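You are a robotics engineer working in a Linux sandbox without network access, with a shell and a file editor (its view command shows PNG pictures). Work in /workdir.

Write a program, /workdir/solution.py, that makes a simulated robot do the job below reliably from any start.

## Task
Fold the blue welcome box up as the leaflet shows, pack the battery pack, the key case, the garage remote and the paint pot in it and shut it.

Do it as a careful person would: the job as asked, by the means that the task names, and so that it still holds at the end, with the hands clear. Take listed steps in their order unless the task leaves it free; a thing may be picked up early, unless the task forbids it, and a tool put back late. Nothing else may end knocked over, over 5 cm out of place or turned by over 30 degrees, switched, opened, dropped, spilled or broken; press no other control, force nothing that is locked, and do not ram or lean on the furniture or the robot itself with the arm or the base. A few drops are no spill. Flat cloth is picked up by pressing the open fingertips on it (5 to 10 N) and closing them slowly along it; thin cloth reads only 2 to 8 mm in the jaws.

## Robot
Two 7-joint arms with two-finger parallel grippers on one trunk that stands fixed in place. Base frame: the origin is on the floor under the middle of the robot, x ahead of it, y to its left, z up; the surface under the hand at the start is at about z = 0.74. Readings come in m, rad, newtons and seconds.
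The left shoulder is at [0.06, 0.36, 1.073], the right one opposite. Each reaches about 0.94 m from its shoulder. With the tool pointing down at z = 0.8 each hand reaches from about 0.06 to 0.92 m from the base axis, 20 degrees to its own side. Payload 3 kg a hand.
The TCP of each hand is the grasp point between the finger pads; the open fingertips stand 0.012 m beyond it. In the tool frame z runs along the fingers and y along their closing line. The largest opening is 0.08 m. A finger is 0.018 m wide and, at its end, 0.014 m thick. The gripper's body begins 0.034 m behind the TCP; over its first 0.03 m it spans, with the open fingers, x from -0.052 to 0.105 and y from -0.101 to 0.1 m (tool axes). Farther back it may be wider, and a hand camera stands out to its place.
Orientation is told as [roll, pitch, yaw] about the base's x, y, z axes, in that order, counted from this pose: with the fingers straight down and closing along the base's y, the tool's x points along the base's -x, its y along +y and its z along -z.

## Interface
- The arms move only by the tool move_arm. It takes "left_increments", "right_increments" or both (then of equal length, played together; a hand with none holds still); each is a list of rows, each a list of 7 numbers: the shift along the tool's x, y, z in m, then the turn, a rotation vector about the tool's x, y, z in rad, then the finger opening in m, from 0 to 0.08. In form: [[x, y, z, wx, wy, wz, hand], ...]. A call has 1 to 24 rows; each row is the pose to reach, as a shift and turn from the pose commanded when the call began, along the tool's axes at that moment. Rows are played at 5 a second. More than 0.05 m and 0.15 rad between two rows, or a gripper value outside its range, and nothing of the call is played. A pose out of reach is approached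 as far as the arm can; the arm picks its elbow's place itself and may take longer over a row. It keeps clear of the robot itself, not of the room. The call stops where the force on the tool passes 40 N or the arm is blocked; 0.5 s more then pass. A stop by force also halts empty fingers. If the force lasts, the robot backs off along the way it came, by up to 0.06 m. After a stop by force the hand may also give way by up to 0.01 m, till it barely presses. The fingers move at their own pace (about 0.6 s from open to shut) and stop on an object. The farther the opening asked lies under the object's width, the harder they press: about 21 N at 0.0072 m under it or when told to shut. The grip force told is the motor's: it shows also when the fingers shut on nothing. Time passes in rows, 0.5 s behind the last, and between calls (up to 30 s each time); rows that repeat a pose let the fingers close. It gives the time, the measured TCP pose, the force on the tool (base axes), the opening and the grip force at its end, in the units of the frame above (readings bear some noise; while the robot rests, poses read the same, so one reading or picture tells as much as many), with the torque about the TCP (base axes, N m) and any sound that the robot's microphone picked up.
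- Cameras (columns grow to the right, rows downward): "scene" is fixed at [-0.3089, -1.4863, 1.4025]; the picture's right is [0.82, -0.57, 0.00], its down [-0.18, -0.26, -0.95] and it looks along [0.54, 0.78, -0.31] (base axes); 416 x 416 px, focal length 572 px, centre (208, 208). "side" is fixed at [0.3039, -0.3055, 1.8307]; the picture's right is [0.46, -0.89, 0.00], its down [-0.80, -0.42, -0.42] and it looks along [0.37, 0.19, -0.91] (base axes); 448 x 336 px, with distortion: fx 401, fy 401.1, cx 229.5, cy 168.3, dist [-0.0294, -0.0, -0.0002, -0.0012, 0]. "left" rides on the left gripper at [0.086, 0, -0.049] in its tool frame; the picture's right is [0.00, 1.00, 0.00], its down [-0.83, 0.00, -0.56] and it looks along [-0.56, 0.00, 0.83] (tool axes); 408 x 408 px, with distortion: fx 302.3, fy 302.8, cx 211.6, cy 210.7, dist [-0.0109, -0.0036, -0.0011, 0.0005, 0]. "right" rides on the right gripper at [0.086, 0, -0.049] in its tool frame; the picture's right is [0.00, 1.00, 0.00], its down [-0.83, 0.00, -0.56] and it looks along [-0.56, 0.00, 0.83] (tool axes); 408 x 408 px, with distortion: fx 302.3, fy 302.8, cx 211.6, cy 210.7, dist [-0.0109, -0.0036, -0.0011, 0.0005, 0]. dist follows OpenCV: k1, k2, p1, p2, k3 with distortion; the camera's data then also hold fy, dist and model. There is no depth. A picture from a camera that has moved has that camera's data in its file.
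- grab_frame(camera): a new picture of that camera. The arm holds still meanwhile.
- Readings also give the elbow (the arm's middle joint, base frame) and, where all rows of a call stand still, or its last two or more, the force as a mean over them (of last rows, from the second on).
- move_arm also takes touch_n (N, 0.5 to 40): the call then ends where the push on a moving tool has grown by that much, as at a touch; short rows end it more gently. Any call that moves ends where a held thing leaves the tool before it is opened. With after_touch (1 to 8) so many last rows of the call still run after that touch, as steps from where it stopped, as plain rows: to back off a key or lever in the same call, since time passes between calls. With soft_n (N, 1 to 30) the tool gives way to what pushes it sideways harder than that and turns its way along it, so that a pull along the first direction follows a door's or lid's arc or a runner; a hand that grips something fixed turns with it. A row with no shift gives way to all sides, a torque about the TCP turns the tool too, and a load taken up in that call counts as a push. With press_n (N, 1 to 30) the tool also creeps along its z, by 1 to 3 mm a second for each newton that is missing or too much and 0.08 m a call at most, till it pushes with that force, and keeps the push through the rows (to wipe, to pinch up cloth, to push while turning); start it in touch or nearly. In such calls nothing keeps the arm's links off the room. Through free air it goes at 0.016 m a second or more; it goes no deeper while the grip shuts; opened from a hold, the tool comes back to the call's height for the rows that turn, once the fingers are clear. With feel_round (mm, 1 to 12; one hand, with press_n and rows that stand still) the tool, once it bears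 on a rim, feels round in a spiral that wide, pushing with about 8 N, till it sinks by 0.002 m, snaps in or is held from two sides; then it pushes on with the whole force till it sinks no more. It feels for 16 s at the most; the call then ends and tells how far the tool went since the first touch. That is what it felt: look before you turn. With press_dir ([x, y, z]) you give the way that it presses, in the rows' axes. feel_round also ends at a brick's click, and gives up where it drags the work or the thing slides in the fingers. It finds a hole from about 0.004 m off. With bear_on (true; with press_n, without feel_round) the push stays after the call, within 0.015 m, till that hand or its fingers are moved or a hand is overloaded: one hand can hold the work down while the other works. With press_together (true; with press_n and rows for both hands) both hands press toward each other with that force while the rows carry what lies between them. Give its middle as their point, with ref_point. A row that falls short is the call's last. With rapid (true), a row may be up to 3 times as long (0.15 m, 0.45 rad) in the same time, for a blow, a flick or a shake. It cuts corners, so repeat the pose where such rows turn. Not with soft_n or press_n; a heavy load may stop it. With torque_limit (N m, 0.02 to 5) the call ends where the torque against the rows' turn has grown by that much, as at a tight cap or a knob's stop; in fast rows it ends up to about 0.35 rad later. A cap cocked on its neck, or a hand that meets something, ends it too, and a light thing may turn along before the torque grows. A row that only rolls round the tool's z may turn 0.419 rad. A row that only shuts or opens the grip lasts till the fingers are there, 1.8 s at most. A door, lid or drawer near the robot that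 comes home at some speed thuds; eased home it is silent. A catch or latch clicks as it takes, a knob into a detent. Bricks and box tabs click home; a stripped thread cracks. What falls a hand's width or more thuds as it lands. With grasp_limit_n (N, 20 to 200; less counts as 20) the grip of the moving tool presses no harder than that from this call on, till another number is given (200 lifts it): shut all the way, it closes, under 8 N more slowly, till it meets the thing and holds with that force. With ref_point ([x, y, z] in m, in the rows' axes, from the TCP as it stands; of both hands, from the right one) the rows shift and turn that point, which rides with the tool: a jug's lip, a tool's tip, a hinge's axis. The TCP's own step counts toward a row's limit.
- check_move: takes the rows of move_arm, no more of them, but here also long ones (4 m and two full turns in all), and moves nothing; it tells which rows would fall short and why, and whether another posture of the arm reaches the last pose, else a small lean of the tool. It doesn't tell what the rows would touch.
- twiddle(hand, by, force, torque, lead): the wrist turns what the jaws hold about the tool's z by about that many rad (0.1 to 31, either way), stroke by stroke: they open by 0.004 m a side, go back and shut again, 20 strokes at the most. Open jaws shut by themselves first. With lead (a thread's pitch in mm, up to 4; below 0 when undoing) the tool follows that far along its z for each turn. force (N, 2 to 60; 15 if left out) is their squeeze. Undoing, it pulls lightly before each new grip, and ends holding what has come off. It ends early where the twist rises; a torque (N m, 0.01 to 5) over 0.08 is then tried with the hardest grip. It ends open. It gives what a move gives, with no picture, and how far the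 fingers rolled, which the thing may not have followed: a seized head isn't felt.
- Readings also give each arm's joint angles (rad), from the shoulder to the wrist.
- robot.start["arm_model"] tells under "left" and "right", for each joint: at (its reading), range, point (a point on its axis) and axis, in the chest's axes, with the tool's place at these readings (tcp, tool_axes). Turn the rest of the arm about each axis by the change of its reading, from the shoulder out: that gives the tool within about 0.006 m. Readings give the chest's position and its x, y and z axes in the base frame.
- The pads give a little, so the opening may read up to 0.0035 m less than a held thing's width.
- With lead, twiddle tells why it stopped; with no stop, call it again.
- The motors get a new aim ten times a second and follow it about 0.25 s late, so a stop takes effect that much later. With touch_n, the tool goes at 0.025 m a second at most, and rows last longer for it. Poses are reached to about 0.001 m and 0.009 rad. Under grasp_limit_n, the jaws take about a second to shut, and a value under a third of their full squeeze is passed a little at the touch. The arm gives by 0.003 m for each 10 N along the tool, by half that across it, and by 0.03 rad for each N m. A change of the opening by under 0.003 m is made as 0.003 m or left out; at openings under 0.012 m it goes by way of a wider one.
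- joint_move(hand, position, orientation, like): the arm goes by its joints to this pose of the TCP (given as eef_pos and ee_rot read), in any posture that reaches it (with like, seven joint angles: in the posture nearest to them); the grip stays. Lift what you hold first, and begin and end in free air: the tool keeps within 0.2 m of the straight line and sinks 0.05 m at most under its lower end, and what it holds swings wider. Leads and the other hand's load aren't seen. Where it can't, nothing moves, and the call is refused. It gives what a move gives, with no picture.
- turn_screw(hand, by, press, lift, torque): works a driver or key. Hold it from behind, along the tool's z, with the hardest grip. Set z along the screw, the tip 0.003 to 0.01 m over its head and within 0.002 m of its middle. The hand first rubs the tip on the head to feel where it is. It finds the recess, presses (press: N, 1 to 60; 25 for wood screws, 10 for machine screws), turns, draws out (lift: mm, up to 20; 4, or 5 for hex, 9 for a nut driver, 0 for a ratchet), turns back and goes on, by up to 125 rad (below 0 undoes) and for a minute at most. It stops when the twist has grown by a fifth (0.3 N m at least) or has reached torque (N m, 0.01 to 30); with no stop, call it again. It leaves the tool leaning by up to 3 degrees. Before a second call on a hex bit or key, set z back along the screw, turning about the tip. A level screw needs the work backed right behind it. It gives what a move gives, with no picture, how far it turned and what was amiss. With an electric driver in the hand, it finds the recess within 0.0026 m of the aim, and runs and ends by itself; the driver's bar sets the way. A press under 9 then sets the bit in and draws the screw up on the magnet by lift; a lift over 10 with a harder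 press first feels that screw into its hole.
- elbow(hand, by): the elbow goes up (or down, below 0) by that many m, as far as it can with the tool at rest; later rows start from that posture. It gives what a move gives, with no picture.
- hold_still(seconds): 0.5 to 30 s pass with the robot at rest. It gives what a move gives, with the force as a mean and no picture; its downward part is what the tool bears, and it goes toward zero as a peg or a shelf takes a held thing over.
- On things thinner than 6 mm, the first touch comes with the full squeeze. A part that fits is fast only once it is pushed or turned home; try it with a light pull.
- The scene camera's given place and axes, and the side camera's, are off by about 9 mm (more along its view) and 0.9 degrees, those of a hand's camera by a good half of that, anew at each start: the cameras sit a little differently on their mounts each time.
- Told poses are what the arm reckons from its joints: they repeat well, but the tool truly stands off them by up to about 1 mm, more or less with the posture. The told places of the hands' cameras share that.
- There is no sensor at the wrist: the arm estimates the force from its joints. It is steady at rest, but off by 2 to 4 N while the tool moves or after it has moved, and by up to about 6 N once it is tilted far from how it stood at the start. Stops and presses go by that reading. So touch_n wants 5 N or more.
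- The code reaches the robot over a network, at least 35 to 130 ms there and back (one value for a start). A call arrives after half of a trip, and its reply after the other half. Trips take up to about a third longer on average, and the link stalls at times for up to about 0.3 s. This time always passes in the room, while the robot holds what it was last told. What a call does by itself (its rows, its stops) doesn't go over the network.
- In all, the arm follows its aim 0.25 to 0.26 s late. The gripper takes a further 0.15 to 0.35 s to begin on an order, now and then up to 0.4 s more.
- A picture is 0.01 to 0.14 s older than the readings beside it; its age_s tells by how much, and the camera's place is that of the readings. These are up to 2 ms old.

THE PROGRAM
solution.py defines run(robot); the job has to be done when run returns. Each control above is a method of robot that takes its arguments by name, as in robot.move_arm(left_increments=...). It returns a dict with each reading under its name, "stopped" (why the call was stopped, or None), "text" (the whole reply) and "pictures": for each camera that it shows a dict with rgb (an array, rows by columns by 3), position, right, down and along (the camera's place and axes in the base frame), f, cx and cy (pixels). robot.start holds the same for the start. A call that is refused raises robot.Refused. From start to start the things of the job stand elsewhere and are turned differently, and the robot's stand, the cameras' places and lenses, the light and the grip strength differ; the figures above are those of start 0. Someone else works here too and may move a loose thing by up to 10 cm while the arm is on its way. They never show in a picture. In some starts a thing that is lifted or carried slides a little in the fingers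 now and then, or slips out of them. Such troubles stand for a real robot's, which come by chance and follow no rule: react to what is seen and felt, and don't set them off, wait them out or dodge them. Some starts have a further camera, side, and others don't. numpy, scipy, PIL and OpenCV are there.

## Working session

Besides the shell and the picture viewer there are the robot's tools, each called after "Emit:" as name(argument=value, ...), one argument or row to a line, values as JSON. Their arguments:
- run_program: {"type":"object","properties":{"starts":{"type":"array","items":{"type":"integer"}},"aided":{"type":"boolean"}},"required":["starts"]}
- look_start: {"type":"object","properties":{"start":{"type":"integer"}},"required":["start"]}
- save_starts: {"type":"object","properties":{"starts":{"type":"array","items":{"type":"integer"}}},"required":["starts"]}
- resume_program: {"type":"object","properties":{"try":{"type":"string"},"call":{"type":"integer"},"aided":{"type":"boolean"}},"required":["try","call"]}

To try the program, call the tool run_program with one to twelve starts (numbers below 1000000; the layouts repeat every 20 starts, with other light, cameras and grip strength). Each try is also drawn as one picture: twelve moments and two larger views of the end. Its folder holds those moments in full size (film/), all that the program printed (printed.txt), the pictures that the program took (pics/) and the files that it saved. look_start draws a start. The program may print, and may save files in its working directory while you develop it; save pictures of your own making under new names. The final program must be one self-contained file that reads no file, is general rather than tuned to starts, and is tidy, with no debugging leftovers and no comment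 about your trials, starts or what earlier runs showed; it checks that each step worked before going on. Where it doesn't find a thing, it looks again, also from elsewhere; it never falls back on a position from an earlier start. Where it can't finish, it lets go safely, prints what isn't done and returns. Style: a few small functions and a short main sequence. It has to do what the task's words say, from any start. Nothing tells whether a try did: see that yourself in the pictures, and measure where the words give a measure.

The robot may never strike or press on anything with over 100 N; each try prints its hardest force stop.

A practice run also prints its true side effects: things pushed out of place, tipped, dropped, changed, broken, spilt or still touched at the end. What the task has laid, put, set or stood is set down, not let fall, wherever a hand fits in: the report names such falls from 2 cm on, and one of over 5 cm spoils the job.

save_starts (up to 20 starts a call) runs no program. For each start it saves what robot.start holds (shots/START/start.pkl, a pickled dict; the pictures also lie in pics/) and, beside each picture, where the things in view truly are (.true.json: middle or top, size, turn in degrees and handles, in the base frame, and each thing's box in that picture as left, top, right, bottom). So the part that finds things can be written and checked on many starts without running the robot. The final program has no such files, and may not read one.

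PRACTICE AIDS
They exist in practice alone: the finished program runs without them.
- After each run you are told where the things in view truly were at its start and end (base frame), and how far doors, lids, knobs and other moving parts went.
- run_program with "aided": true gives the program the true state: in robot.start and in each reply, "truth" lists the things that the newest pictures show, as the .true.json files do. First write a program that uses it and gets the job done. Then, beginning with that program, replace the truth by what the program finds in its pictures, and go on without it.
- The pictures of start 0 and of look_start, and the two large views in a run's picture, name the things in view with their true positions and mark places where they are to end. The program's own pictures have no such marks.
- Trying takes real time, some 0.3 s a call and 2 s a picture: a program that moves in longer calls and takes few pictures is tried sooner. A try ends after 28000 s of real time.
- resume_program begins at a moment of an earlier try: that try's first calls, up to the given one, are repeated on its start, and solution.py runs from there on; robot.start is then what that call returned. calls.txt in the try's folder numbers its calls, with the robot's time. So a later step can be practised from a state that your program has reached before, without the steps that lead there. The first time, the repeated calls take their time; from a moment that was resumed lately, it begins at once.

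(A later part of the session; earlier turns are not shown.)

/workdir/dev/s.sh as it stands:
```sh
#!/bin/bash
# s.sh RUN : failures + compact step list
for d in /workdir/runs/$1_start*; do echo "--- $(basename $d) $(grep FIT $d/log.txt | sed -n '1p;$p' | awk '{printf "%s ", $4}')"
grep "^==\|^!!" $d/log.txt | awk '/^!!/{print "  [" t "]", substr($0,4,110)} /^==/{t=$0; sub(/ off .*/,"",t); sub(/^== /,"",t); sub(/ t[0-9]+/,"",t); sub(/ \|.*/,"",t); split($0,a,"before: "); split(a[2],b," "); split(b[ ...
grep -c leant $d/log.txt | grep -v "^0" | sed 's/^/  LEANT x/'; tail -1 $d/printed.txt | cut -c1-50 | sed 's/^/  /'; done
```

Emit:
run_program(
  starts=[20,22,23,30,26,1],
  aided=true,
)

```text
start 20: the program ran to its end; ended at 543 s after 336 calls; force stops 1, the hardest at 40 N; side effects: none; picture: runs/047_start20/film.png
truly, at the start (base frame, m): blue welcome box middle [0.582, -0.035, 0.741], turned -34.0 degrees; battery pack middle [0.596, 0.365, 0.748], turned 143.0 degrees; blue welcome box inside top [0.583, -0.034, 0.743], turned -34.0 degrees; key case middle [0.591, -0.37, 0.749], turned -52.0 degrees; garage remote middle [0.625, -0.56, 0.748], turned -139.0 degrees; paint pot middle [0.756, 0.363, 0.75], turned -164.0 degrees; blue welcome box left back ear middle [0.553, 0.129, 0.741], turned to 0.0 degrees (shut 90.0, open 0.0); blue welcome box left lid wing middle [0.627, 0.223, 0.741], turned to 0.0 degrees (shut 90.0, open 0.0); blue welcome box inner wall middle [0.485, -0.181, 0.741], turned to 0.0 degrees (shut 90.0, open 0.0); blue welcome box wall top middle [0.5, -0.158, 0.741], turned to -0.0 degrees (shut 90.0, open 0.0); blue welcome box front wall middle [0.515, -0.135, 0.741], turned to -0.0 degrees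 (shut 90.0, open 0.0); blue welcome box right front ear middle [0.611, -0.201, 0.741], turned to -0.0 degrees (shut 90.0, open 0.0); blue welcome box left side middle [0.486, 0.029, 0.741], turned to 0.0 degrees (shut 90.0, open 0.0); blue welcome box back wall middle [0.649, 0.066, 0.741], turned to -0.0 degrees (shut 90.0, open 0.0); blue welcome box lid middle [0.713, 0.162, 0.741], turned to 0.0 degrees (shut 90.0, open 0.0); blue welcome box left front ear middle [0.418, -0.073, 0.741], turned to -0.0 degrees (shut 90.0, open 0.0)
truly, at the end (base frame, m): blue welcome box middle [0.553, -0.041, 0.742], turned 1.0 degrees; battery pack middle [0.596, 0.419, 0.748], turned 89.0 degrees; blue welcome box inside top [0.553, -0.039, 0.743], turned 1.0 degrees; key case middle [0.591, -0.37, 0.749], turned -52.0 degrees; garage remote middle [0.625, -0.56, 0.748], turned -139.0 degrees; paint pot middle [0.756, 0.363, 0.75], turned -164.0 degrees; blue welcome box lid flap middle [0.55, 0.298, 0.758], turned to 57.0 degrees (shut 90.0, open 0.0); blue welcome box right lid wing middle [0.637, 0.2, 0.76], turned to 91.9 degrees (shut 90.0, open 0.0); blue welcome box left front ear middle [0.492, -0.135, 0.766], turned to 89.6 degrees (shut 90.0, open 0.0); blue welcome box wall top middle [0.554, -0.134, 0.79], turned to 87.1 degrees (shut 90.0, open 0.0); blue welcome box lid middle [0.551, 0.196, 0.741], turned to 0.1 degrees (shut 90.0, open 0.0); blue welcome box front wall middle [0.554, -0.137, 0.766], turned to 89.4 degrees (shut 90.0, open 0.0); blue welcome box inner wall middle [0.554, -0.13, 0.766], turned to 92.0 degrees (shut 90.0, open 0.0); blue welcome box left lid wing middle [0.464, 0.198, 0.76], turned to 91.3 degrees (shut 90.0, open 0.0); blue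 welcome box right front ear middle [0.617, -0.133, 0.766], turned to 89.6 degrees (shut 90.0, open 0.0); blue welcome box left side middle [0.462, -0.042, 0.766], turned to 88.9 degrees (shut 90.0, open 0.0)
truly, parts that move: blue welcome box left back ear turns from 90 (shut) to 0 (open) degrees: 0 at the start, -0.1 to 169.1 on the way, 87.4 at the end; blue welcome box left lid wing turns from 90 (shut) to 0 (open) degrees: 0 at the start, 0 to 172 on the way, 91.3 at the end; blue welcome box inner wall turns from 90 (shut) to 0 (open) degrees: 0 at the start, -1.5 to 110.9 on the way, 92 at the end; blue welcome box wall top turns from 90 (shut) to 0 (open) degrees: -0 at the start, -0 to 87.2 on the way, 87.1 at the end; blue welcome box front wall turns from 90 (shut) to 0 (open) degrees: -0 at the start, -0.2 to 90.7 on the way, 89.4 at the end; blue welcome box right front ear turns from 90 (shut) to 0 (open) degrees: -0 at the start, -0.1 to 169.4 on the way, 89.6 at the end; blue welcome box left side turns from 90 (shut) to 0 (open) degrees: 0 at the start, 0 to 89.4 on the way, 88.9 at the end; blue welcome box back wall turns from 90 (shut) to 0 (open) degrees: -0 at the start, -0.1 to 0.6 on the way, -0.1 at the end
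Could not fold the near front ear: stopped in row 4 (left hand): the force on the tool passed its limit at 40 N (the readings are from after the stop); the commanded pose is now the measured one.
Could not pack the battery pack: stopped in row 2 (left hand): the arm was blocked; the commanded pose is now the measured one.
Could not pack the battery pack: stopped in row 3 (left hand): the arm was blocked; the commanded pose is now the measured one.
Could not pack the battery pack: stopped in row 3 (left hand): the arm was blocked; the commanded pose is now the measured one.
Could not pack the battery pack: stopped in row 3 (left hand): the arm was blocked; the commanded pose is now the measured one.
Not done: pack the battery pack, pack the key case, pack the garage remote, pack the paint pot, crease the back wall, shut the lid

start 22: the program ran to its end; ended at 60 s after 44 calls; force stops 0; side effects: hb cells was dropped, not set down; pressed on wall mouldings with the arm or base; battery pack was let fall 5 cm into its place; picture: runs/047_start22/film.png
truly, at the start (base frame, m): blue welcome box middle [0.536, -0.156, 0.741], turned 19.0 degrees; battery pack middle [0.406, 0.264, 0.748], turned -141.0 degrees; blue welcome box inside top [0.535, -0.155, 0.743], turned 19.0 degrees; key case middle [0.595, -0.515, 0.749], turned -62.0 degrees; garage remote middle [0.467, -0.418, 0.748], turned -132.0 degrees; paint pot middle [0.5, 0.294, 0.75], turned 164.0 degrees; blue welcome box right lid wing middle [0.557, 0.105, 0.741], turned to 0.0 degrees (shut 90.0, open 0.0); blue welcome box left front ear middle [0.467, -0.31, 0.741], turned to -0.0 degrees (shut 90.0, open 0.0); blue welcome box inner wall middle [0.594, -0.321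, 0.741], turned to 0.0 degrees (shut 90.0, open 0.0); blue welcome box wall top middle [0.585, -0.296, 0.741], turned to -0.0 degrees (shut 90.0, open 0.0); blue welcome box right back ear middle [0.605, -0.005, 0.741], turned to 0.0 degrees (shut 90.0, open 0.0); blue welcome box front wall middle [0.576, -0.27, 0.741], turned to -0.0 degrees (shut 90.0, open 0.0); blue welcome box lid middle [0.458, 0.067, 0.741], turned to 0.0 degrees (shut 90.0, open 0.0); leaflet middle [0.819, -0.098, 0.873], turned -94.0 degrees; blue welcome box lid flap middle [0.422, 0.172, 0.741], turned to 0.0 degrees (shut 90.0, open 0.0); blue welcome box back wall middle [0.496, -0.042, 0.741], turned to -0.0 degrees (shut 90.0, open 0.0)
truly, at the end (base frame, m): blue welcome box middle [0.536, -0.156, 0.741], turned 19.0 degrees; battery pack middle [0.348, 0.365, 0.748], turned -90.0 degrees; blue welcome box inside top [0.535, -0.155, 0.743], turned 19.0 degrees; key case middle [0.595, -0.515, 0.749], turned -62.0 degrees; garage remote middle [0.467, -0.418, 0.748], turned -132.0 degrees; paint pot middle [0.5, 0.294, 0.75], turned 164.0 degrees; blue welcome box left front ear middle [0.467, -0.31, 0.741], turned to -0.0 degrees (shut 90.0, open 0.0); blue welcome box lid flap middle [0.422, 0.172, 0.741], turned to 0.0 degrees (shut 90.0, open 0.0); blue welcome box left side middle [0.427, -0.194, 0.741], turned to 0.0 degrees (shut 90.0, open 0.0); blue welcome box front wall middle [0.576, -0.27, 0.741], turned to -0.0 degrees (shut 90.0, open 0.0); blue welcome box wall top middle [0.585, -0.296, 0.741], turned to -0.0 degrees (shut 90.0, open 0.0); blue welcome box inner wall middle [0.594, -0.321, 0.741], turned to 0.0 degrees (shut 90.0, open 0.0); blue welcome box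 left back ear middle [0.387, -0.081, 0.741], turned to 0.0 degrees (shut 90.0, open 0.0); blue welcome box lid middle [0.458, 0.067, 0.741], turned to 0.0 degrees (shut 90.0, open 0.0); blue welcome box back wall middle [0.496, -0.042, 0.741], turned to -0.0 degrees (shut 90.0, open 0.0); blue welcome box left lid wing middle [0.357, 0.035, 0.741], turned to 0.0 degrees (shut 90.0, open 0.0)
truly, parts that move: blue welcome box right lid wing turns from 90 (shut) to 0 (open) degrees: 0 at the start, 0 to 0 on the way, 0 at the end; blue welcome box left front ear turns from 90 (shut) to 0 (open) degrees: -0 at the start, -0 to -0 on the way, -0 at the end; blue welcome box inner wall turns from 90 (shut) to 0 (open) degrees: 0 at the start, 0 to 0 on the way, 0 at the end; blue welcome box wall top turns from 90 (shut) to 0 (open) degrees: -0 at the start, -0 to -0 on the way, -0 at the end; blue welcome box right back ear turns from 90 (shut) to 0 (open) degrees: 0 at the start, 0 to 0 on the way, 0 at the end; blue welcome box front wall turns from 90 (shut) to 0 (open) degrees: -0 at the start, -0 to -0 on the way, -0 at the end; blue welcome box lid turns from 90 (shut) to 0 (open) degrees: 0 at the start, 0 to 0 on the way, 0 at the end; blue welcome box lid flap turns from 90 (shut) to 0 (open) degrees: 0 at the start, 0 to 0 on the way, 0 at the end
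Could not make room: a pose is out of the left hand's reach.
Could not make room: stopped in row 1 (left hand): the arm was blocked (forearm on something outside); the commanded pose is now the measured one.
Could not make room: stopped in row 1 (left hand): the arm was blocked (forearm on something outside); the commanded pose is now the measured one.
Could not make room: stopped in row 1 (left hand): the arm was blocked (forearm on something outside); the commanded pose is now the measured one.
Not done: make room, fold the near front ear, slide the blank, fold the far front ear, fold the near back ear, fold the far back ear, fold the walls, fold the flap, crease the wings, fold the near wing, fold the far wing, pack the battery pack, pack the key case, pack the garage remote, pack the paint pot, crease the back wall, shut the lid

start 23: the program ran to its end; ended at 466 s after 304 calls; force stops 0; side effects: none; picture: runs/047_start23/film.png
truly, at the start (base frame, m): blue welcome box middle [0.435, 0.02, 0.741], turned 0.0 degrees; battery pack middle [0.683, 0.533, 0.748], turned 87.0 degrees; blue welcome box inside top [0.435, 0.022, 0.743], turned 0.0 degrees; key case middle [0.373, -0.235, 0.749], turned 16.0 degrees; garage remote middle [0.552, -0.288, 0.748], turned -37.0 degrees; paint pot middle [0.472, 0.527, 0.75], turned 44.0 degrees; blue welcome box lid middle [0.436, 0.256, 0.741], turned to 0.0 degrees (shut 90.0, open 0.0); blue welcome box right lid wing middle [0.542, 0.259, 0.741], turned to 0.0 degrees (shut 90.0, open 0.0); blue welcome box back wall middle [0.436, 0.141, 0.741], turned to -0.0 degrees (shut 90.0, open 0.0); blue welcome box lid flap middle [0.436, 0.367, 0.741], turned to 0.0 degrees (shut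 90.0, open 0.0); blue welcome box right back ear middle [0.551, 0.14, 0.741], turned to 0.0 degrees (shut 90.0, open 0.0); blue welcome box left lid wing middle [0.33, 0.26, 0.741], turned to 0.0 degrees (shut 90.0, open 0.0); blue welcome box left back ear middle [0.32, 0.141, 0.741], turned to 0.0 degrees (shut 90.0, open 0.0); blue welcome box front wall middle [0.435, -0.101, 0.741], turned to -0.0 degrees (shut 90.0, open 0.0); blue welcome box wall top middle [0.435, -0.128, 0.741], turned to -0.0 degrees (shut 90.0, open 0.0); blue welcome box right front ear middle [0.551, -0.103, 0.741], turned to -0.0 degrees (shut 90.0, open 0.0)
truly, at the end (base frame, m): blue welcome box middle [0.488, -0.065, 0.742], turned 9.0 degrees; battery pack middle [0.683, 0.533, 0.748], turned 87.0 degrees; blue welcome box inside top [0.488, -0.063, 0.743], turned 9.0 degrees; key case middle [0.344, -0.332, 0.749], turned 90.0 degrees; garage remote middle [0.623, -0.352, 0.748], turned 0.0 degrees; paint pot middle [0.472, 0.527, 0.75], turned 44.0 degrees; blue welcome box left side middle [0.398, -0.08, 0.766], turned to 89.1 degrees (shut 90.0, open 0.0); blue welcome box wall top middle [0.504, -0.157, 0.79], turned to 88.8 degrees (shut 90.0, open 0.0); blue welcome box left back ear middle [0.409, 0.017, 0.766], turned to 89.0 degrees (shut 90.0, open 0.0); blue welcome box right back ear middle [0.537, 0.04, 0.766], turned to 85.6 degrees (shut 90.0, open 0.0); blue welcome box inner wall middle [0.503, -0.153, 0.766], turned to 90.3 degrees (shut 90.0, open 0.0); blue welcome box right side middle [0.579, -0.05, 0.766], turned to 89.1 degrees (shut 90.0, open 0.0); blue welcome box left front ear middle [0.442, -0.167, 0.766], turned to 89.6 degrees (shut 90.0,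 open 0.0); blue welcome box front wall middle [0.504, -0.16, 0.766], turned to 89.4 degrees (shut 90.0, open 0.0); blue welcome box back wall middle [0.468, 0.054, 0.742], turned to -0.1 degrees (shut 90.0, open 0.0); blue welcome box lid middle [0.449, 0.168, 0.741], turned to 0.1 degrees (shut 90.0, open 0.0)
truly, parts that move: blue welcome box lid turns from 90 (shut) to 0 (open) degrees: 0 at the start, -0.3 to 1 on the way, 0.1 at the end; blue welcome box right lid wing turns from 90 (shut) to 0 (open) degrees: 0 at the start, 0 to 28.9 on the way, 7.1 at the end; blue welcome box back wall turns from 90 (shut) to 0 (open) degrees: -0 at the start, -0.2 to 0.9 on the way, -0.1 at the end; blue welcome box lid flap turns from 90 (shut) to 0 (open) degrees: 0 at the start, 0 to 111.3 on the way, 57.8 at the end; blue welcome box right back ear turns from 90 (shut) to 0 (open) degrees: 0 at the start, 0 to 169.2 on the way, 85.6 at the end; blue welcome box left lid wing turns from 90 (shut) to 0 (open) degrees: 0 at the start, -0.1 to 31.5 on the way, 7.2 at the end; blue welcome box left back ear turns from 90 (shut) to 0 (open) degrees: 0 at the start, 0 to 168.4 on the way, 89 at the end; blue welcome box front wall turns from 90 (shut) to 0 (open) degrees: -0 at the start, -0.2 to 90.7 on the way, 89.4 at the end
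Could not make room: a pose is out of the right hand's reach.
Could not fold the near wing: a pose is out of the left hand's reach.
Could not fold the near wing: a pose is out of the right hand's reach.
Could not fold the near wing: a pose is out of the right hand's reach.
Could not fold the near wing: a pose is out of the right hand's reach.
Not done: fold the near wing, fold the far wing, pack the battery pack, pack the key case, pack the garage remote, pack the paint pot, crease the back wall, shut the lid

start 30: the program ran to its end; ended at 353 s after 237 calls; force stops 1, the hardest at 47 N; side effects: none; picture: runs/047_start30/film.png
truly, at the start (base frame, m): blue welcome box middle [0.449, 0.132, 0.741], turned 176.0 degrees; battery pack middle [0.546, 0.408, 0.748], turned -93.0 degrees; blue welcome box inside top [0.449, 0.13, 0.743], turned 176.0 degrees; key case middle [0.395, -0.321, 0.749], turned 96.0 degrees; garage remote middle [0.576, -0.31, 0.748], turned 22.0 degrees; paint pot middle [0.604, 0.49, 0.75], turned 6.0 degrees; blue welcome box left lid wing middle [0.539, -0.114, 0.741], turned to 0.0 degrees (shut 90.0, open 0.0); blue welcome box lid middle [0.433, -0.104, 0.741], turned to 0.0 degrees (shut 90.0, open 0.0); blue welcome box lid flap middle [0.426, -0.215, 0.741], turned to 0.0 degrees (shut 90.0, open 0.0); blue welcome box left back ear middle [0.556, 0.004, 0.741], turned to 0.0 degrees (shut 90.0, open 0.0); blue welcome box inner wall middle [0.461, 0.306, 0.741], turned to 0.0 degrees (shut 90.0, open 0.0); blue welcome box back wall middle [0.441, 0.011, 0.741], turned to -0.0 degrees (shut 90.0, open 0.0); blue welcome box wall top middle [0.459, 0.279, 0.741], turned to -0.0 degrees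 (shut 90.0, open 0.0); blue welcome box front wall middle [0.457, 0.252, 0.741], turned to -0.0 degrees (shut 90.0, open 0.0); blue welcome box right lid wing middle [0.327, -0.1, 0.741], turned to 0.0 degrees (shut 90.0, open 0.0); blue welcome box left front ear middle [0.573, 0.246, 0.741], turned to -0.0 degrees (shut 90.0, open 0.0)
truly, at the end (base frame, m): blue welcome box middle [0.421, 0.041, 0.741], turned 180.0 degrees; battery pack middle [0.546, 0.408, 0.748], turned -93.0 degrees; blue welcome box inside top [0.421, 0.039, 0.743], turned 180.0 degrees; key case middle [0.397, -0.42, 0.749], turned 90.0 degrees; garage remote middle [0.608, -0.35, 0.748], turned 0.0 degrees; blue welcome box right back ear middle [0.333, -0.052, 0.777], turned to 89.5 degrees (shut 90.0, open 0.0); blue welcome box right side middle [0.313, 0.041, 0.759], turned to 46.9 degrees (shut 90.0, open 0.0); blue welcome box left front ear middle [0.538, 0.133, 0.771], turned to 89.5 degrees (shut 90.0, open 0.0); blue welcome box back wall middle [0.42, -0.08, 0.741], turned to -0.0 degrees (shut 90.0, open 0.0); blue welcome box right front ear middle [0.336, 0.136, 0.779], turned to 87.6 degrees (shut 90.0, open 0.0); blue welcome box left side middle [0.537, 0.04, 0.742], turned to 0.1 degrees (shut 90.0, open 0.0); blue welcome box left back ear middle [0.536, -0.054, 0.769], turned to 90.0 degrees (shut 90.0, open 0.0); blue welcome box front wall middle [0.422, 0.161, 0.742], turned to 0.2 degrees (shut 90.0, open 0.0); blue welcome box wall top middle [0.423, 0.189, 0.742], turned to 1.2 degrees (shut 90.0, open 0.0); blue welcome box inner wall middle [0.423, 0.216, 0.742], turned to 0.0 degrees (shut 90.0, open 0.0); blue welcome box lid middle [0.42, -0.196, 0.741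], turned to 0.0 degrees (shut 90.0, open 0.0)
truly, parts that move: blue welcome box left lid wing turns from 90 (shut) to 0 (open) degrees: 0 at the start, 0 to 0 on the way, 0 at the end; blue welcome box lid turns from 90 (shut) to 0 (open) degrees: 0 at the start, -0.1 to 0 on the way, 0 at the end; blue welcome box lid flap turns from 90 (shut) to 0 (open) degrees: 0 at the start, 0 to 0 on the way, 0 at the end; blue welcome box left back ear turns from 90 (shut) to 0 (open) degrees: 0 at the start, 0 to 169.3 on the way, 90 at the end; blue welcome box inner wall turns from 90 (shut) to 0 (open) degrees: 0 at the start, 0 to 0 on the way, 0 at the end; blue welcome box back wall turns from 90 (shut) to 0 (open) degrees: -0 at the start, -0 to 0.2 on the way, -0 at the end; blue welcome box wall top turns from 90 (shut) to 0 (open) degrees: -0 at the start, -0 to 1.2 on the way, 1.2 at the end; blue welcome box front wall turns from 90 (shut) to 0 (open) degrees: -0 at the start, -0.3 to 0.2 on the way, 0.2 at the end
Could not fold the near front ear: stopped in row 16 (left hand): the force on the tool passed its limit at 47 N (the readings are from after the stop); the commanded pose is now the measured one.
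Could not fold the near front ear: a pose is out of the left hand's reach.
Could not fold the near front ear: a pose is out of the left hand's reach.
Could not fold the walls: stopped in row 4 (right hand): the arm was blocked (hand on something outside); the commanded pose is now the measured one.
Could not fold the walls: a pose is out of the right hand's reach.
Could not fold the walls: a pose is out of the right hand's reach.
Could not fold the walls: a pose is out of the right hand's reach.
Not done: fold the walls, fold the flap, crease the wings, fold the near wing, fold the far wing, pack the battery pack, pack the key case, pack the garage remote, pack the paint pot, crease the back wall, shut the lid

start 26: the program ran to its end; ended at 412 s after 265 calls; force stops 3, the hardest at 40 N; side effects: none; picture: runs/047_start26/film.png
truly, at the start (base frame, m): blue welcome box middle [0.458, -0.094, 0.741], turned 27.0 degrees; battery pack middle [0.428, 0.443, 0.748], turned -8.0 degrees; blue welcome box inside top [0.457, -0.092, 0.743], turned 27.0 degrees; key case middle [0.488, -0.431, 0.749], turned 6.0 degrees; garage remote middle [0.609, -0.318, 0.748], turned -60.0 degrees; paint pot middle [0.328, 0.512, 0.75], turned 177.0 degrees; blue welcome box right lid wing middle [0.443, 0.168, 0.741], turned to 0.0 degrees (shut 90.0, open 0.0); leaflet middle [0.745, 0.077, 0.873], turned -81.0 degrees; blue welcome box right back ear middle [0.506, 0.066, 0.741], turned to 0.0 degrees (shut 90.0, open 0.0); blue welcome box lid middle [0.351, 0.117, 0.741], turned to 0.0 degrees (shut 90.0, open 0.0); blue welcome box right front ear middle [0.616, -0.151, 0.741], turned to -0.0 degrees (shut 90.0, open 0.0); blue welcome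 box inner wall middle [0.537, -0.25, 0.741], turned to 0.0 degrees (shut 90.0, open 0.0); blue welcome box back wall middle [0.403, 0.014, 0.741], turned to -0.0 degrees (shut 90.0, open 0.0); blue welcome box wall top middle [0.525, -0.226, 0.741], turned to -0.0 degrees (shut 90.0, open 0.0); blue welcome box front wall middle [0.513, -0.202, 0.741], turned to -0.0 degrees (shut 90.0, open 0.0); blue welcome box right side middle [0.561, -0.041, 0.741], turned to 0.0 degrees (shut 90.0, open 0.0)
truly, at the end (base frame, m): blue welcome box middle [0.421, -0.078, 0.742], turned 6.0 degrees; battery pack middle [0.428, 0.443, 0.748], turned -8.0 degrees; blue welcome box inside top [0.421, -0.076, 0.743], turned 6.0 degrees; key case middle [0.488, -0.431, 0.749], turned 6.0 degrees; garage remote middle [0.609, -0.318, 0.748], turned -60.0 degrees; paint pot middle [0.328, 0.512, 0.75], turned 177.0 degrees; blue welcome box wall top middle [0.431, -0.171, 0.79], turned to 90.4 degrees (shut 90.0, open 0.0); blue welcome box inner wall middle [0.431, -0.167, 0.766], turned to 88.8 degrees (shut 90.0, open 0.0); blue welcome box front wall middle [0.432, -0.174, 0.766], turned to 89.4 degrees (shut 90.0, open 0.0); blue welcome box right front ear middle [0.494, -0.164, 0.766], turned to 89.7 degrees (shut 90.0, open 0.0); blue welcome box left front ear middle [0.369, -0.178, 0.766], turned to 89.6 degrees (shut 90.0, open 0.0); blue welcome box right back ear middle [0.477, 0.03, 0.766], turned to 70.6 degrees (shut 90.0, open 0.0); blue welcome box left back ear middle [0.345, 0.017, 0.766], turned to 70.4 degrees (shut 90.0, open 0.0); blue welcome box back wall middle [0.409, 0.042, 0.742], turned to -0.1 degrees (shut 90.0, open 0.0); blue welcome box right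 side middle [0.513, -0.068, 0.766], turned to 89.2 degrees (shut 90.0, open 0.0); blue welcome box left side middle [0.33, -0.088, 0.766], turned to 89.2 degrees (shut 90.0, open 0.0)
truly, parts that move: blue welcome box right lid wing turns from 90 (shut) to 0 (open) degrees: 0 at the start, 0 to 0 on the way, 0 at the end; blue welcome box right back ear turns from 90 (shut) to 0 (open) degrees: 0 at the start, 0 to 169.3 on the way, 70.6 at the end; blue welcome box lid turns from 90 (shut) to 0 (open) degrees: 0 at the start, -0.4 to 0 on the way, -0.2 at the end; blue welcome box right front ear turns from 90 (shut) to 0 (open) degrees: -0 at the start, -0.1 to 168.9 on the way, 89.7 at the end; blue welcome box inner wall turns from 90 (shut) to 0 (open) degrees: 0 at the start, 0 to 110.3 on the way, 88.8 at the end; blue welcome box back wall turns from 90 (shut) to 0 (open) degrees: -0 at the start, -0.1 to 0.8 on the way, -0.1 at the end; blue welcome box wall top turns from 90 (shut) to 0 (open) degrees: -0 at the start, -0 to 90.6 on the way, 90.4 at the end; blue welcome box front wall turns from 90 (shut) to 0 (open) degrees: -0 at the start, -0.1 to 90.5 on the way, 89.4 at the end
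Could not fold the walls: the tabs do not click home.
Could not fold the walls: stopped in row 1 (right hand): the force on the tool passed its limit at 40 N (the readings are from after the stop); the commanded pose is now the measured one.
Could not fold the walls: stopped in row 1 (right hand): the force on the tool passed its limit at 40 N (the readings are from after the stop); the commanded pose is now the measured one.
Could not fold the walls: stopped in row 1 (right hand): the force on the tool passed its limit at 40 N (the readings are from after the stop); the commanded pose is now the measured one.
Not done: fold the walls, fold the flap, crease the wings, fold the near wing, fold the far wing, pack the battery pack, pack the key case, pack the garage remote, pack the paint pot, crease the back wall, shut the lid

start 1: the program ran to its end; ended at 429 s after 285 calls; force stops 1, the hardest at 40 N; side effects: none; picture: runs/047_start1/film.png
truly, at the start (base frame, m): blue welcome box middle [0.469, -0.068, 0.741], turned 3.0 degrees; battery pack middle [0.46, 0.355, 0.748], turned -77.0 degrees; blue welcome box inside top [0.469, -0.066, 0.743], turned 3.0 degrees; key case middle [0.52, -0.384, 0.749], turned -168.0 degrees; garage remote middle [0.6, -0.301, 0.748], turned 93.0 degrees; paint pot middle [0.775, 0.292, 0.75], turned 152.0 degrees; blue welcome box inner wall middle [0.478, -0.243, 0.741], turned to 0.0 degrees (shut 90.0, open 0.0); blue welcome box wall top middle [0.477, -0.216, 0.741], turned to -0.0 degrees (shut 90.0, open 0.0); blue welcome box right front ear middle [0.591, -0.184, 0.741], turned to -0.0 degrees (shut 90.0, open 0.0); blue welcome box front wall middle [0.475, -0.189, 0.741],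 turned to -0.0 degrees (shut 90.0, open 0.0); blue welcome box right lid wing middle [0.562, 0.177, 0.741], turned to 0.0 degrees (shut 90.0, open 0.0); blue welcome box right side middle [0.584, -0.062, 0.741], turned to 0.0 degrees (shut 90.0, open 0.0); blue welcome box lid flap middle [0.451, 0.279, 0.741], turned to 0.0 degrees (shut 90.0, open 0.0); blue welcome box left front ear middle [0.36, -0.196, 0.741], turned to -0.0 degrees (shut 90.0, open 0.0); blue welcome box lid middle [0.456, 0.168, 0.741], turned to 0.0 degrees (shut 90.0, open 0.0); blue welcome box right back ear middle [0.578, 0.058, 0.741], turned to 0.0 degrees (shut 90.0, open 0.0)
truly, at the end (base frame, m): blue welcome box middle [0.445, -0.055, 0.741], turned -1.0 degrees; battery pack middle [0.525, 0.419, 0.748], turned -90.0 degrees; blue welcome box inside top [0.445, -0.054, 0.743], turned -1.0 degrees; key case middle [0.52, -0.384, 0.749], turned -168.0 degrees; garage remote middle [0.6, -0.301, 0.748], turned 93.0 degrees; paint pot middle [0.775, 0.292, 0.75], turned 152.0 degrees; blue welcome box wall top middle [0.443, -0.149, 0.79], turned to 89.6 degrees (shut 90.0, open 0.0); blue welcome box inner wall middle [0.443, -0.145, 0.766], turned to 89.5 degrees (shut 90.0, open 0.0); blue welcome box front wall middle [0.443, -0.152, 0.766], turned to 89.4 degrees (shut 90.0, open 0.0); blue welcome box right front ear middle [0.506, -0.15, 0.766], turned to 89.6 degrees (shut 90.0, open 0.0); blue welcome box left side middle [0.353, -0.053, 0.766], turned to 89.1 degrees (shut 90.0, open 0.0); blue welcome box left front ear middle [0.38, -0.147, 0.766], turned to 89.6 degrees (shut 90.0, open 0.0); blue welcome box left back ear middle [0.381, 0.049, 0.766], turned to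 70.2 degrees (shut 90.0, open 0.0); blue welcome box right side middle [0.537, -0.058, 0.766], turned to 89.1 degrees (shut 90.0, open 0.0); blue welcome box right back ear middle [0.514, 0.045, 0.766], turned to 70.1 degrees (shut 90.0, open 0.0); blue welcome box back wall middle [0.448, 0.065, 0.742], turned to 0.0 degrees (shut 90.0, open 0.0)
truly, parts that move: blue welcome box inner wall turns from 90 (shut) to 0 (open) degrees: 0 at the start, 0 to 112.6 on the way, 89.5 at the end; blue welcome box wall top turns from 90 (shut) to 0 (open) degrees: -0 at the start, -0 to 89.8 on the way, 89.6 at the end; blue welcome box right front ear turns from 90 (shut) to 0 (open) degrees: -0 at the start, -0.1 to 168.6 on the way, 89.6 at the end; blue welcome box front wall turns from 90 (shut) to 0 (open) degrees: -0 at the start, -0.2 to 90.6 on the way, 89.4 at the end; blue welcome box right lid wing turns from 90 (shut) to 0 (open) degrees: 0 at the start, 0 to 0 on the way, 0 at the end; blue welcome box right side turns from 90 (shut) to 0 (open) degrees: 0 at the start, -0.1 to 91.9 on the way, 89.1 at the end; blue welcome box lid flap turns from 90 (shut) to 0 (open) degrees: 0 at the start, 0 to 0 on the way, 0 at the end; blue welcome box left front ear turns from 90 (shut) to 0 (open) degrees: -0 at the start, -0.1 to 168.8 on the way, 89.6 at the end
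Could not make room: stopped in row 5 (left hand): the force on the tool changed by as much as was asked; the commanded pose now lies on the row's line, as far along as the tool got.
Could not make room: stopped in row 3 (left hand): the held thing left the tool; the commanded pose is now the measured one.
Could not fold the walls: the tabs do not click home.
Could not fold the walls: a pose is out of the left hand's reach.
Could not fold the walls: the sides are not upright.
Could not fold the walls: stopped in row 2 (left hand): the force on the tool passed its limit at 40 N (the readings are from after the stop); the commanded pose is now the measured one.
Not done: fold the walls, fold the flap, crease the wings, fold the near wing, fold the far wing, pack the battery pack, pack the key case, pack the garage remote, pack the paint pot, crease the back wall, shut the lid
```

```bash
cd /workdir; dev/s.sh 047
```

```text
--- 047_start1 468.2,-69.3,3.0 445.3,-57.2,-1.2 
  [#14 make room] #20 stopped in row 5 (left hand): the force on the tool changed by as much as was asked; the commanded pose no
  [#14 make room] #37 stopped in row 3 (left hand): the held thing left the tool; the commanded pose is now the measured one
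  [#154 fold the walls] #218 the tabs do not click home
  [#154 fold the walls] #236 a pose is out of the left hand's reach
  [#154 fold the walls] #239 a pose is out of the left hand's reach
  [#154 fold the walls] #266 the sides are not upright
  [#154 fold the walls] #281 stopped in row 2 (left hand): the force on the tool passed its limit at 40 N (the readings are from after
  [#154 fold the walls] #282 stopped in row 2 (left hand): the arm was blocked (hand on something outside); the commanded pose is now 
  END #285 gap 33#280 wall 504#57 j6 0.05 -0.06
  LEANT x1
  Not done: fold the walls, fold the flap, crease th
--- 047_start20 582.4,-33.4,-33.6 554.2,-39.4,0.7 
  [#61 fold the near front ear] #63 stopped in row 4 (left hand): the force on the tool passed its limit at 40 N (the readings are from after 
  [#290 pack the battery pack] #295 stopped in row 2 (left hand): the arm was blocked; the commanded pose is now the measured one
  [#290 pack the battery pack] #308 stopped in row 3 (left hand): the arm was blocked; the commanded pose is now the measured one
  [#290 pack the battery pack] #321 stopped in row 3 (left hand): the arm was blocked; the commanded pose is now the measured one
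  [#290 pack the battery pack] #334 stopped in row 3 (left hand): the arm was blocked; the commanded pose is now the measured one
  END #336 gap 8#286 wall 556#323 j6 0.01 -0.48
  LEANT x10
  Not done: pack the battery pack, pack the key case
--- 047_start22 
  [#14 make room] #24 a pose is out of the left hand's reach
  [#14 make room] #25 a pose is out of the left hand's reach
  [#14 make room] #28 stopped in row 2 (left hand): the arm was blocked (forearm on something outside); the commanded pose is no
  [#14 make room] #29 stopped in row 2 (left hand): the arm was blocked; the commanded pose is now the measured one
  [#14 make room] #30 stopped in row 1 (left hand): the arm was blocked (forearm on something outside); the commanded pose is no
  [#14 make room] #33 stopped in row 2 (left hand): the arm was blocked (forearm on something outside); the commanded pose is no
  [#14 make room] #34 stopped in row 2 (left hand): the arm was blocked (forearm on something outside); the commanded pose is no
  [#14 make room] #35 stopped in row 1 (left hand): the arm was blocked (forearm on something outside); the commanded pose is no
  [#14 make room] #38 stopped in row 1 (left hand): the arm was blocked (forearm on something outside); the commanded pose is no
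  [#14 make room] #39 stopped in row 1 (left hand): the arm was blocked (forearm on something outside); the commanded pose is no
  [#14 make room] #40 stopped in row 1 (left hand): the arm was blocked (forearm on something outside); the commanded pose is no
  [#14 make room] #43 stopped in row 1 (left hand): the arm was blocked (forearm on something outside); the commanded pose is no
  [#14 make room] #44 stopped in row 1 (left hand): the arm was blocked (forearm on something outside); the commanded pose is no
  END #44 gap 241#7 wall 548#34 j6 0.02 0.66
  LEANT x15
  Not done: make room, fold the near front ear, slid
--- 047_start23 435.9,20.2,-0.2 489.9,-64.2,9.9 
  [#14 make room] #24 a pose is out of the right hand's reach
  [#14 make room] #26 a pose is out of the right hand's reach
  [#270 fold the near wing] #275 a pose is out of the left hand's reach
  [#270 fold the near wing] #284 a pose is out of the right hand's reach
  [#270 fold the near wing] #293 a pose is out of the right hand's reach
  [#270 fold the near wing] #302 a pose is out of the right hand's reach
  END #304 gap 42#242 wall 515#296 j6 -0.01 -0.02
  Not done: fold the near wing, fold the far wing, p
--- 047_start26 457.8,-93.5,26.9 421.8,-77.3,6.1 
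  [#109 fold the walls] #174 the tabs do not click home
  [#109 fold the walls] #203 stopped in row 1 (right hand): the force on the tool passed its limit at 40 N (the readings are from afte
  [#109 fold the walls] #232 stopped in row 1 (right hand): the force on the tool passed its limit at 40 N (the readings are from afte
  [#109 fold the walls] #261 stopped in row 1 (right hand): the force on the tool passed its limit at 40 N (the readings are from afte
  END #265 gap 46#246 wall 498#44 j6 -0.01 0.02
  Not done: fold the walls, fold the flap, crease th
--- 047_start30 448.4,131.6,-3.8 420.6,40.6,-0.4 
  [#45 fold the near front ear] #58 stopped in row 16 (left hand): the force on the tool passed its limit at 47 N (the readings are from after
  [#45 fold the near front ear] #81 a pose is out of the left hand's reach
  [#45 fold the near front ear] #99 a pose is out of the left hand's reach
  [#200 fold the walls] #217 stopped in row 4 (right hand): the arm was blocked (hand on something outside); the commanded pose is now
  [#200 fold the walls] #219 a pose is out of the right hand's reach
  [#200 fold the walls] #221 a pose is out of the right hand's reach
  [#200 fold the walls] #222 a pose is out of the right hand's reach
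  [#200 fold the walls] #223 a pose is out of the right hand's reach
  [#200 fold the walls] #226 a pose is out of the right hand's reach
  [#200 fold the walls] #227 a pose is out of the right hand's reach
  [#200 fold the walls] #228 a pose is out of the right hand's reach
  [#200 fold the walls] #231 a pose is out of the right hand's reach
  [#200 fold the walls] #232 a pose is out of the right hand's reach
  [#200 fold the walls] #233 a pose is out of the right hand's reach
  [#200 fold the walls] #236 a pose is out of the right hand's reach
  [#200 fold the walls] #237 a pose is out of the right hand's reach
  END #237 gap -46#155 wall 541#156 j6 -0.04 -0.02
  LEANT x1
  Not done: fold the walls, fold the flap, crease th
```

```bash
cd /workdir && ls && wc -l src/*.py dev/wrap.py && cat build.sh && cat src/a_motion.py src/b_box.py
```

```text
__pycache__
build.sh
dev
pics
runs
shots
solution.py
src
start0
tmp
  119 src/a_motion.py
   83 src/b_box.py
  191 src/c_vision.py
   88 src/d_job.py
  183 src/e_place.py
  206 src/f_fold.py
   84 src/g_shut.py
   73 src/h_main.py
  111 dev/wrap.py
 1138 total
#!/bin/bash
# build.sh final | build.sh [stop-title] [state file]
cd /workdir; cat src/*.py > solution.py
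[ "$1" = final ] && exit
echo "STOP = '$1'" >> solution.py
if [ -n "$2" ]; then echo "RESUME = '$(cat $2)'" >> solution.py; else echo "RESUME = None" >> solution.py; fi
cat dev/wrap.py >> solution.py; [ -n "$3" ] && cat $3 >> solution.py; python -m py_compile solution.py
"""Fold the blue welcome box, pack the four things in it and shut it.

Lengths are in mm and angles in degrees; heights count from the table top.
A hand's pose is (middle between its fingertips, tool axes, finger opening).
"""
from contextlib import suppress
from copy import copy
from functools import partial
from itertools import product

import cv2
import numpy as np
from scipy.ndimage import map_coordinates
from scipy.optimize import least_squares
from scipy.spatial import ConvexHull
from scipy.spatial.transform import Rotation

X, Y, Z = np.eye(3)
DOWN = np.diag([-1.0, 1.0, -1.0])
TABLE = 740.0
TIP = 12.0  # from the TCP to the fingertips
HALF_WIDTH = 8.8  # of a finger
THICKNESS = 14.0  # of a finger
SIDE = {"left": 1, "right": -1}


class Failure(Exception):
    """A step could not be done."""


def rot(axis, angle):
    return Rotation.from_rotvec(np.radians(angle) * np.asarray(axis, float)).as_matrix()


def vec(*values):
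    return np.array(values, float)


def ramp(value, *knots):
    """Piecewise linear function through the given (value, result) pairs."""
    return np.interp(value, *zip(*knots))


# ---------------------------------------------------------------- motion


class Arms:
    """Turns absolute poses into the relative rows of move_arm."""

    def __init__(self, robot):
        self.robot, self.reply = robot, robot.start
        self.aim, self.readings = {}, {}
        for hand in SIDE:
            self.resync(hand, 80)

    def measured(self, hand):
        axes = Rotation.from_euler("xyz", self.reply[hand + "_ee_rot"]).as_matrix() @ DOWN
        return 1000 * np.array(self.reply[hand + "_eef_pos"]) - TABLE * Z + TIP * axes[:, 2], axes

    def gap(self, hand):
        return 1000 * self.reply[hand + "_finger_gap"]

    def give(self, hand):
        """How far something pushes the fingertips off their aim."""
        return self.measured(hand)[0] - self.aim[hand][0]

    def resync(self, hand, gap):
        self.aim[hand], self.readings[hand] = (*self.measured(hand), gap), 1

    def trim(self, hand):
        """Corrects the reckoned aim by a reading that was taken in free air."""
        (place, axes, gap), (true_place, true_axes) = self.aim[hand], self.measured(hand)
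        self.readings[hand] += 1
        turn = Rotation.from_matrix(true_axes @ axes.T).as_rotvec() / self.readings[hand]
        place = place + (true_place - place) / min(self.readings[hand], 3)
        self.aim[hand] = place, Rotation.from_rotvec(turn).as_matrix() @ axes, gap

    def row(self, hand, pose):
        (origin, frame, _), (place, axes, gap) = self.aim[hand], pose
        shift = frame.T @ (place - origin - TIP * (axes - frame)[:, 2]) / 1000
        return np.r_[shift, Rotation.from_matrix(frame.T @ axes).as_rotvec(), gap / 1000].tolist()

    def subdivide(self, paths, step):
        rows = {hand: [self.aim[hand]] for hand in paths}
        for goals in zip(*paths.values()):
            legs = [(rows[hand], *rows[hand][-1][:2], *goal) for hand, goal in zip(paths, goals)]
            legs = [(out, p, q - p, a, Rotation.from_matrix(a.T @ b).as_rotvec(), gap) for out, p, a, q, b, gap in legs]
            count = 1 + int(max(max(np.linalg.norm(leg[2]) / step, np.linalg.norm(leg[4]) / 0.14) for leg in legs))
            for out, place, shift, axes, turn, gap in legs:
                for part in np.arange(1, count + 1) / count:
                    out.append((place + part * shift, axes @ Rotation.from_rotvec(part * turn).as_matrix(), gap))
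        return {hand: poses[1:] for hand, poses in rows.items()}

    def move(self, paths, step=40, **options):
        """Plays {hand: [poses]} together, at no more than step mm a row."""
        rows = self.subdivide(paths, step)
        while any(rows.values()):
            call = {hand + "_increments": [self.row(hand, pose) for pose in rows[hand][:24]] for hand in rows}
            self.reply = self.robot.move_arm(**call, **options)
            stopped = self.reply["stopped"]
            short = [hand for hand in rows if hand + " hand out of reach" in self.reply["text"]]
            for hand in rows:
                self.aim[hand] = rows[hand][:24][-1]
                rows[hand] = rows[hand][24:]
                if stopped or hand in short:
                    self.resync(hand, self.aim[hand][2])
            if stopped or short:
                raise Failure(stopped or f"a pose is out of the {short[0]} hand's reach")

    def lift(self, height=120, hands=SIDE):
        """Raises those hands straight up that are lower."""
        low = {hand: self.aim[hand] for hand in hands if self.aim[hand][0][2] < height - 2}
        self.move({hand: [(vec(*place[:2], height), axes, gap)] for hand, (place, axes, gap) in low.items()})

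    def hover(self, poses):
        """Moves the hands through free air."""
        self.move({hand: [pose] for hand, pose in poses.items()})
        for hand in poses:
            self.trim(hand)


# ---------------------------------------------------------------- the box


def symmetric(*corners):
    return [*corners, *[(-x, y) for x, y in corners[::-1]]]


def cut_panels():
    """name: (parent, point on the crease, way from the crease outward, corners), on the flat blank."""
    panels = {
        "bottom": (None, (0, 0), Y, symmetric((93, -98), (93, 98))),
        "front wall": ("bottom", (0, -96.5), -Y, symmetric((93, -96.5), (93, -146))),
        "wall top": ("front wall", (0, -144.5), -Y, symmetric((88.5, -144.5), (88.5, -152.9))),
        "inner wall": ("wall top", (0, -151.4), -Y, symmetric((89, -151.4), (86.1, -198.3))),
        "back wall": ("bottom", (0, 96.5), Y, symmetric((93, 96.5), (93, 146))),
        "lid": ("back wall", (0, 144.6), Y, symmetric((88.5, 144.6), (88.5, 328.5))),
        "flap": ("lid", (0, 327.5), Y, symmetric((82.6, 327.5), (70.6, 367.8))),
    }
    for where, sign in SIGN.items():
        for name, parent, (x, y), way, corners in (
            ("tab", "inner wall", (50, -199), -Y, [(33, -198), (35, -201.3), (66, -201.3), (68, -198)]),
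            ("side", "bottom", (91.5, 0), sign * X, [(91.5, -94.6), (139.9, -94.6), (139.9, 94.6), (91.5, 94.6)]),
            ("front ear", where + " side", (112, -93.2), -Y,
             [(95, -93.2), (95, -153.6), (128, -153.6), (138, -133.7), (138, -93.2)]),
            ("back ear", where + " side", (132, 93.1), Y,
             [(95, 93.1), (138, 93.1), (138, 128.3), (128, 148.6), (95, 148.6)]),
            ("wing", "lid", (87, 296), sign * X,
             [(87, 149.4), (100, 154.7), (110, 165), (118, 177), (127.4, 195), (127.4, 305.6), (87, 322)]),
        ):
            panels[f"{where} {name}"] = parent, (sign * x, y), way, [(sign * a, b) for a, b in corners]
    return panels


def rim(corners, spacing):
    """Points along the edges of a polygon that lies on the table."""
    lines = zip(np.array(corners), np.roll(corners, 1, axis=0))
    flat = np.vstack([np.linspace(a, b, 1 + int(np.linalg.norm(b - a) / spacing), False) for a, b in lines])
    return np.c_[flat, np.full(len(flat), CARD / 2)]


CARD = 3.0
SIGN = {"near": -1, "far": 1}
PANELS = cut_panels()
EARS = [f"{where} {end} ear" for end in ("front", "back") for where in SIGN]
WINGS = [where + " wing" for where in SIGN]
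CORNERS = {name: rim(panel[3], np.inf) for name, panel in PANELS.items()}
EDGES = {name: rim(panel[3], 5) for name, panel in PANELS.items()}


class Box:
    """Where the box lies and how far it is folded. Its x points away from the robot and its y to the lid."""

    def __init__(self):
        self.place = np.zeros(3)  # x, y, yaw
        self.lid_side = 1  # 1 with the lid to the robot's left, else -1
        self.angles = dict.fromkeys(PANELS, 0.0)

    def axes(self):
        return rot(Z, self.place[2]) * [1, self.lid_side, 1]

    def to_base(self, points):
        return points @ self.axes().T + vec(*self.place[:2], 0)

    def from_base(self, points):
        return (points - vec(*self.place[:2], 0)) @ self.axes()

    def moved(self, place):
        other = copy(self)
        other.place = place
        return other

    def folded(self, points=CORNERS, eye=1000 * Z):
        """Where the given points of each panel now are in the base frame, on the face that the eye sees."""
        frames, result = {None: (self.axes(), vec(*self.place[:2], 0))}, []
        for name, (parent, crease, way, _) in PANELS.items():
            (axes, origin), pivot = frames[parent], vec(*crease, CARD / 2)
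            turned, hinge = axes @ rot((way[1], -way[0], 0), self.angles[name]), origin + axes @ pivot
            frames[name] = turned, hinge - turned @ pivot
            face = CARD / 2 * np.clip((eye - hinge) @ turned[:, 2] / 10, -1, 1)
            result.append(hinge + (points[name] - pivot + face * Z) @ turned.T)
        return result
```

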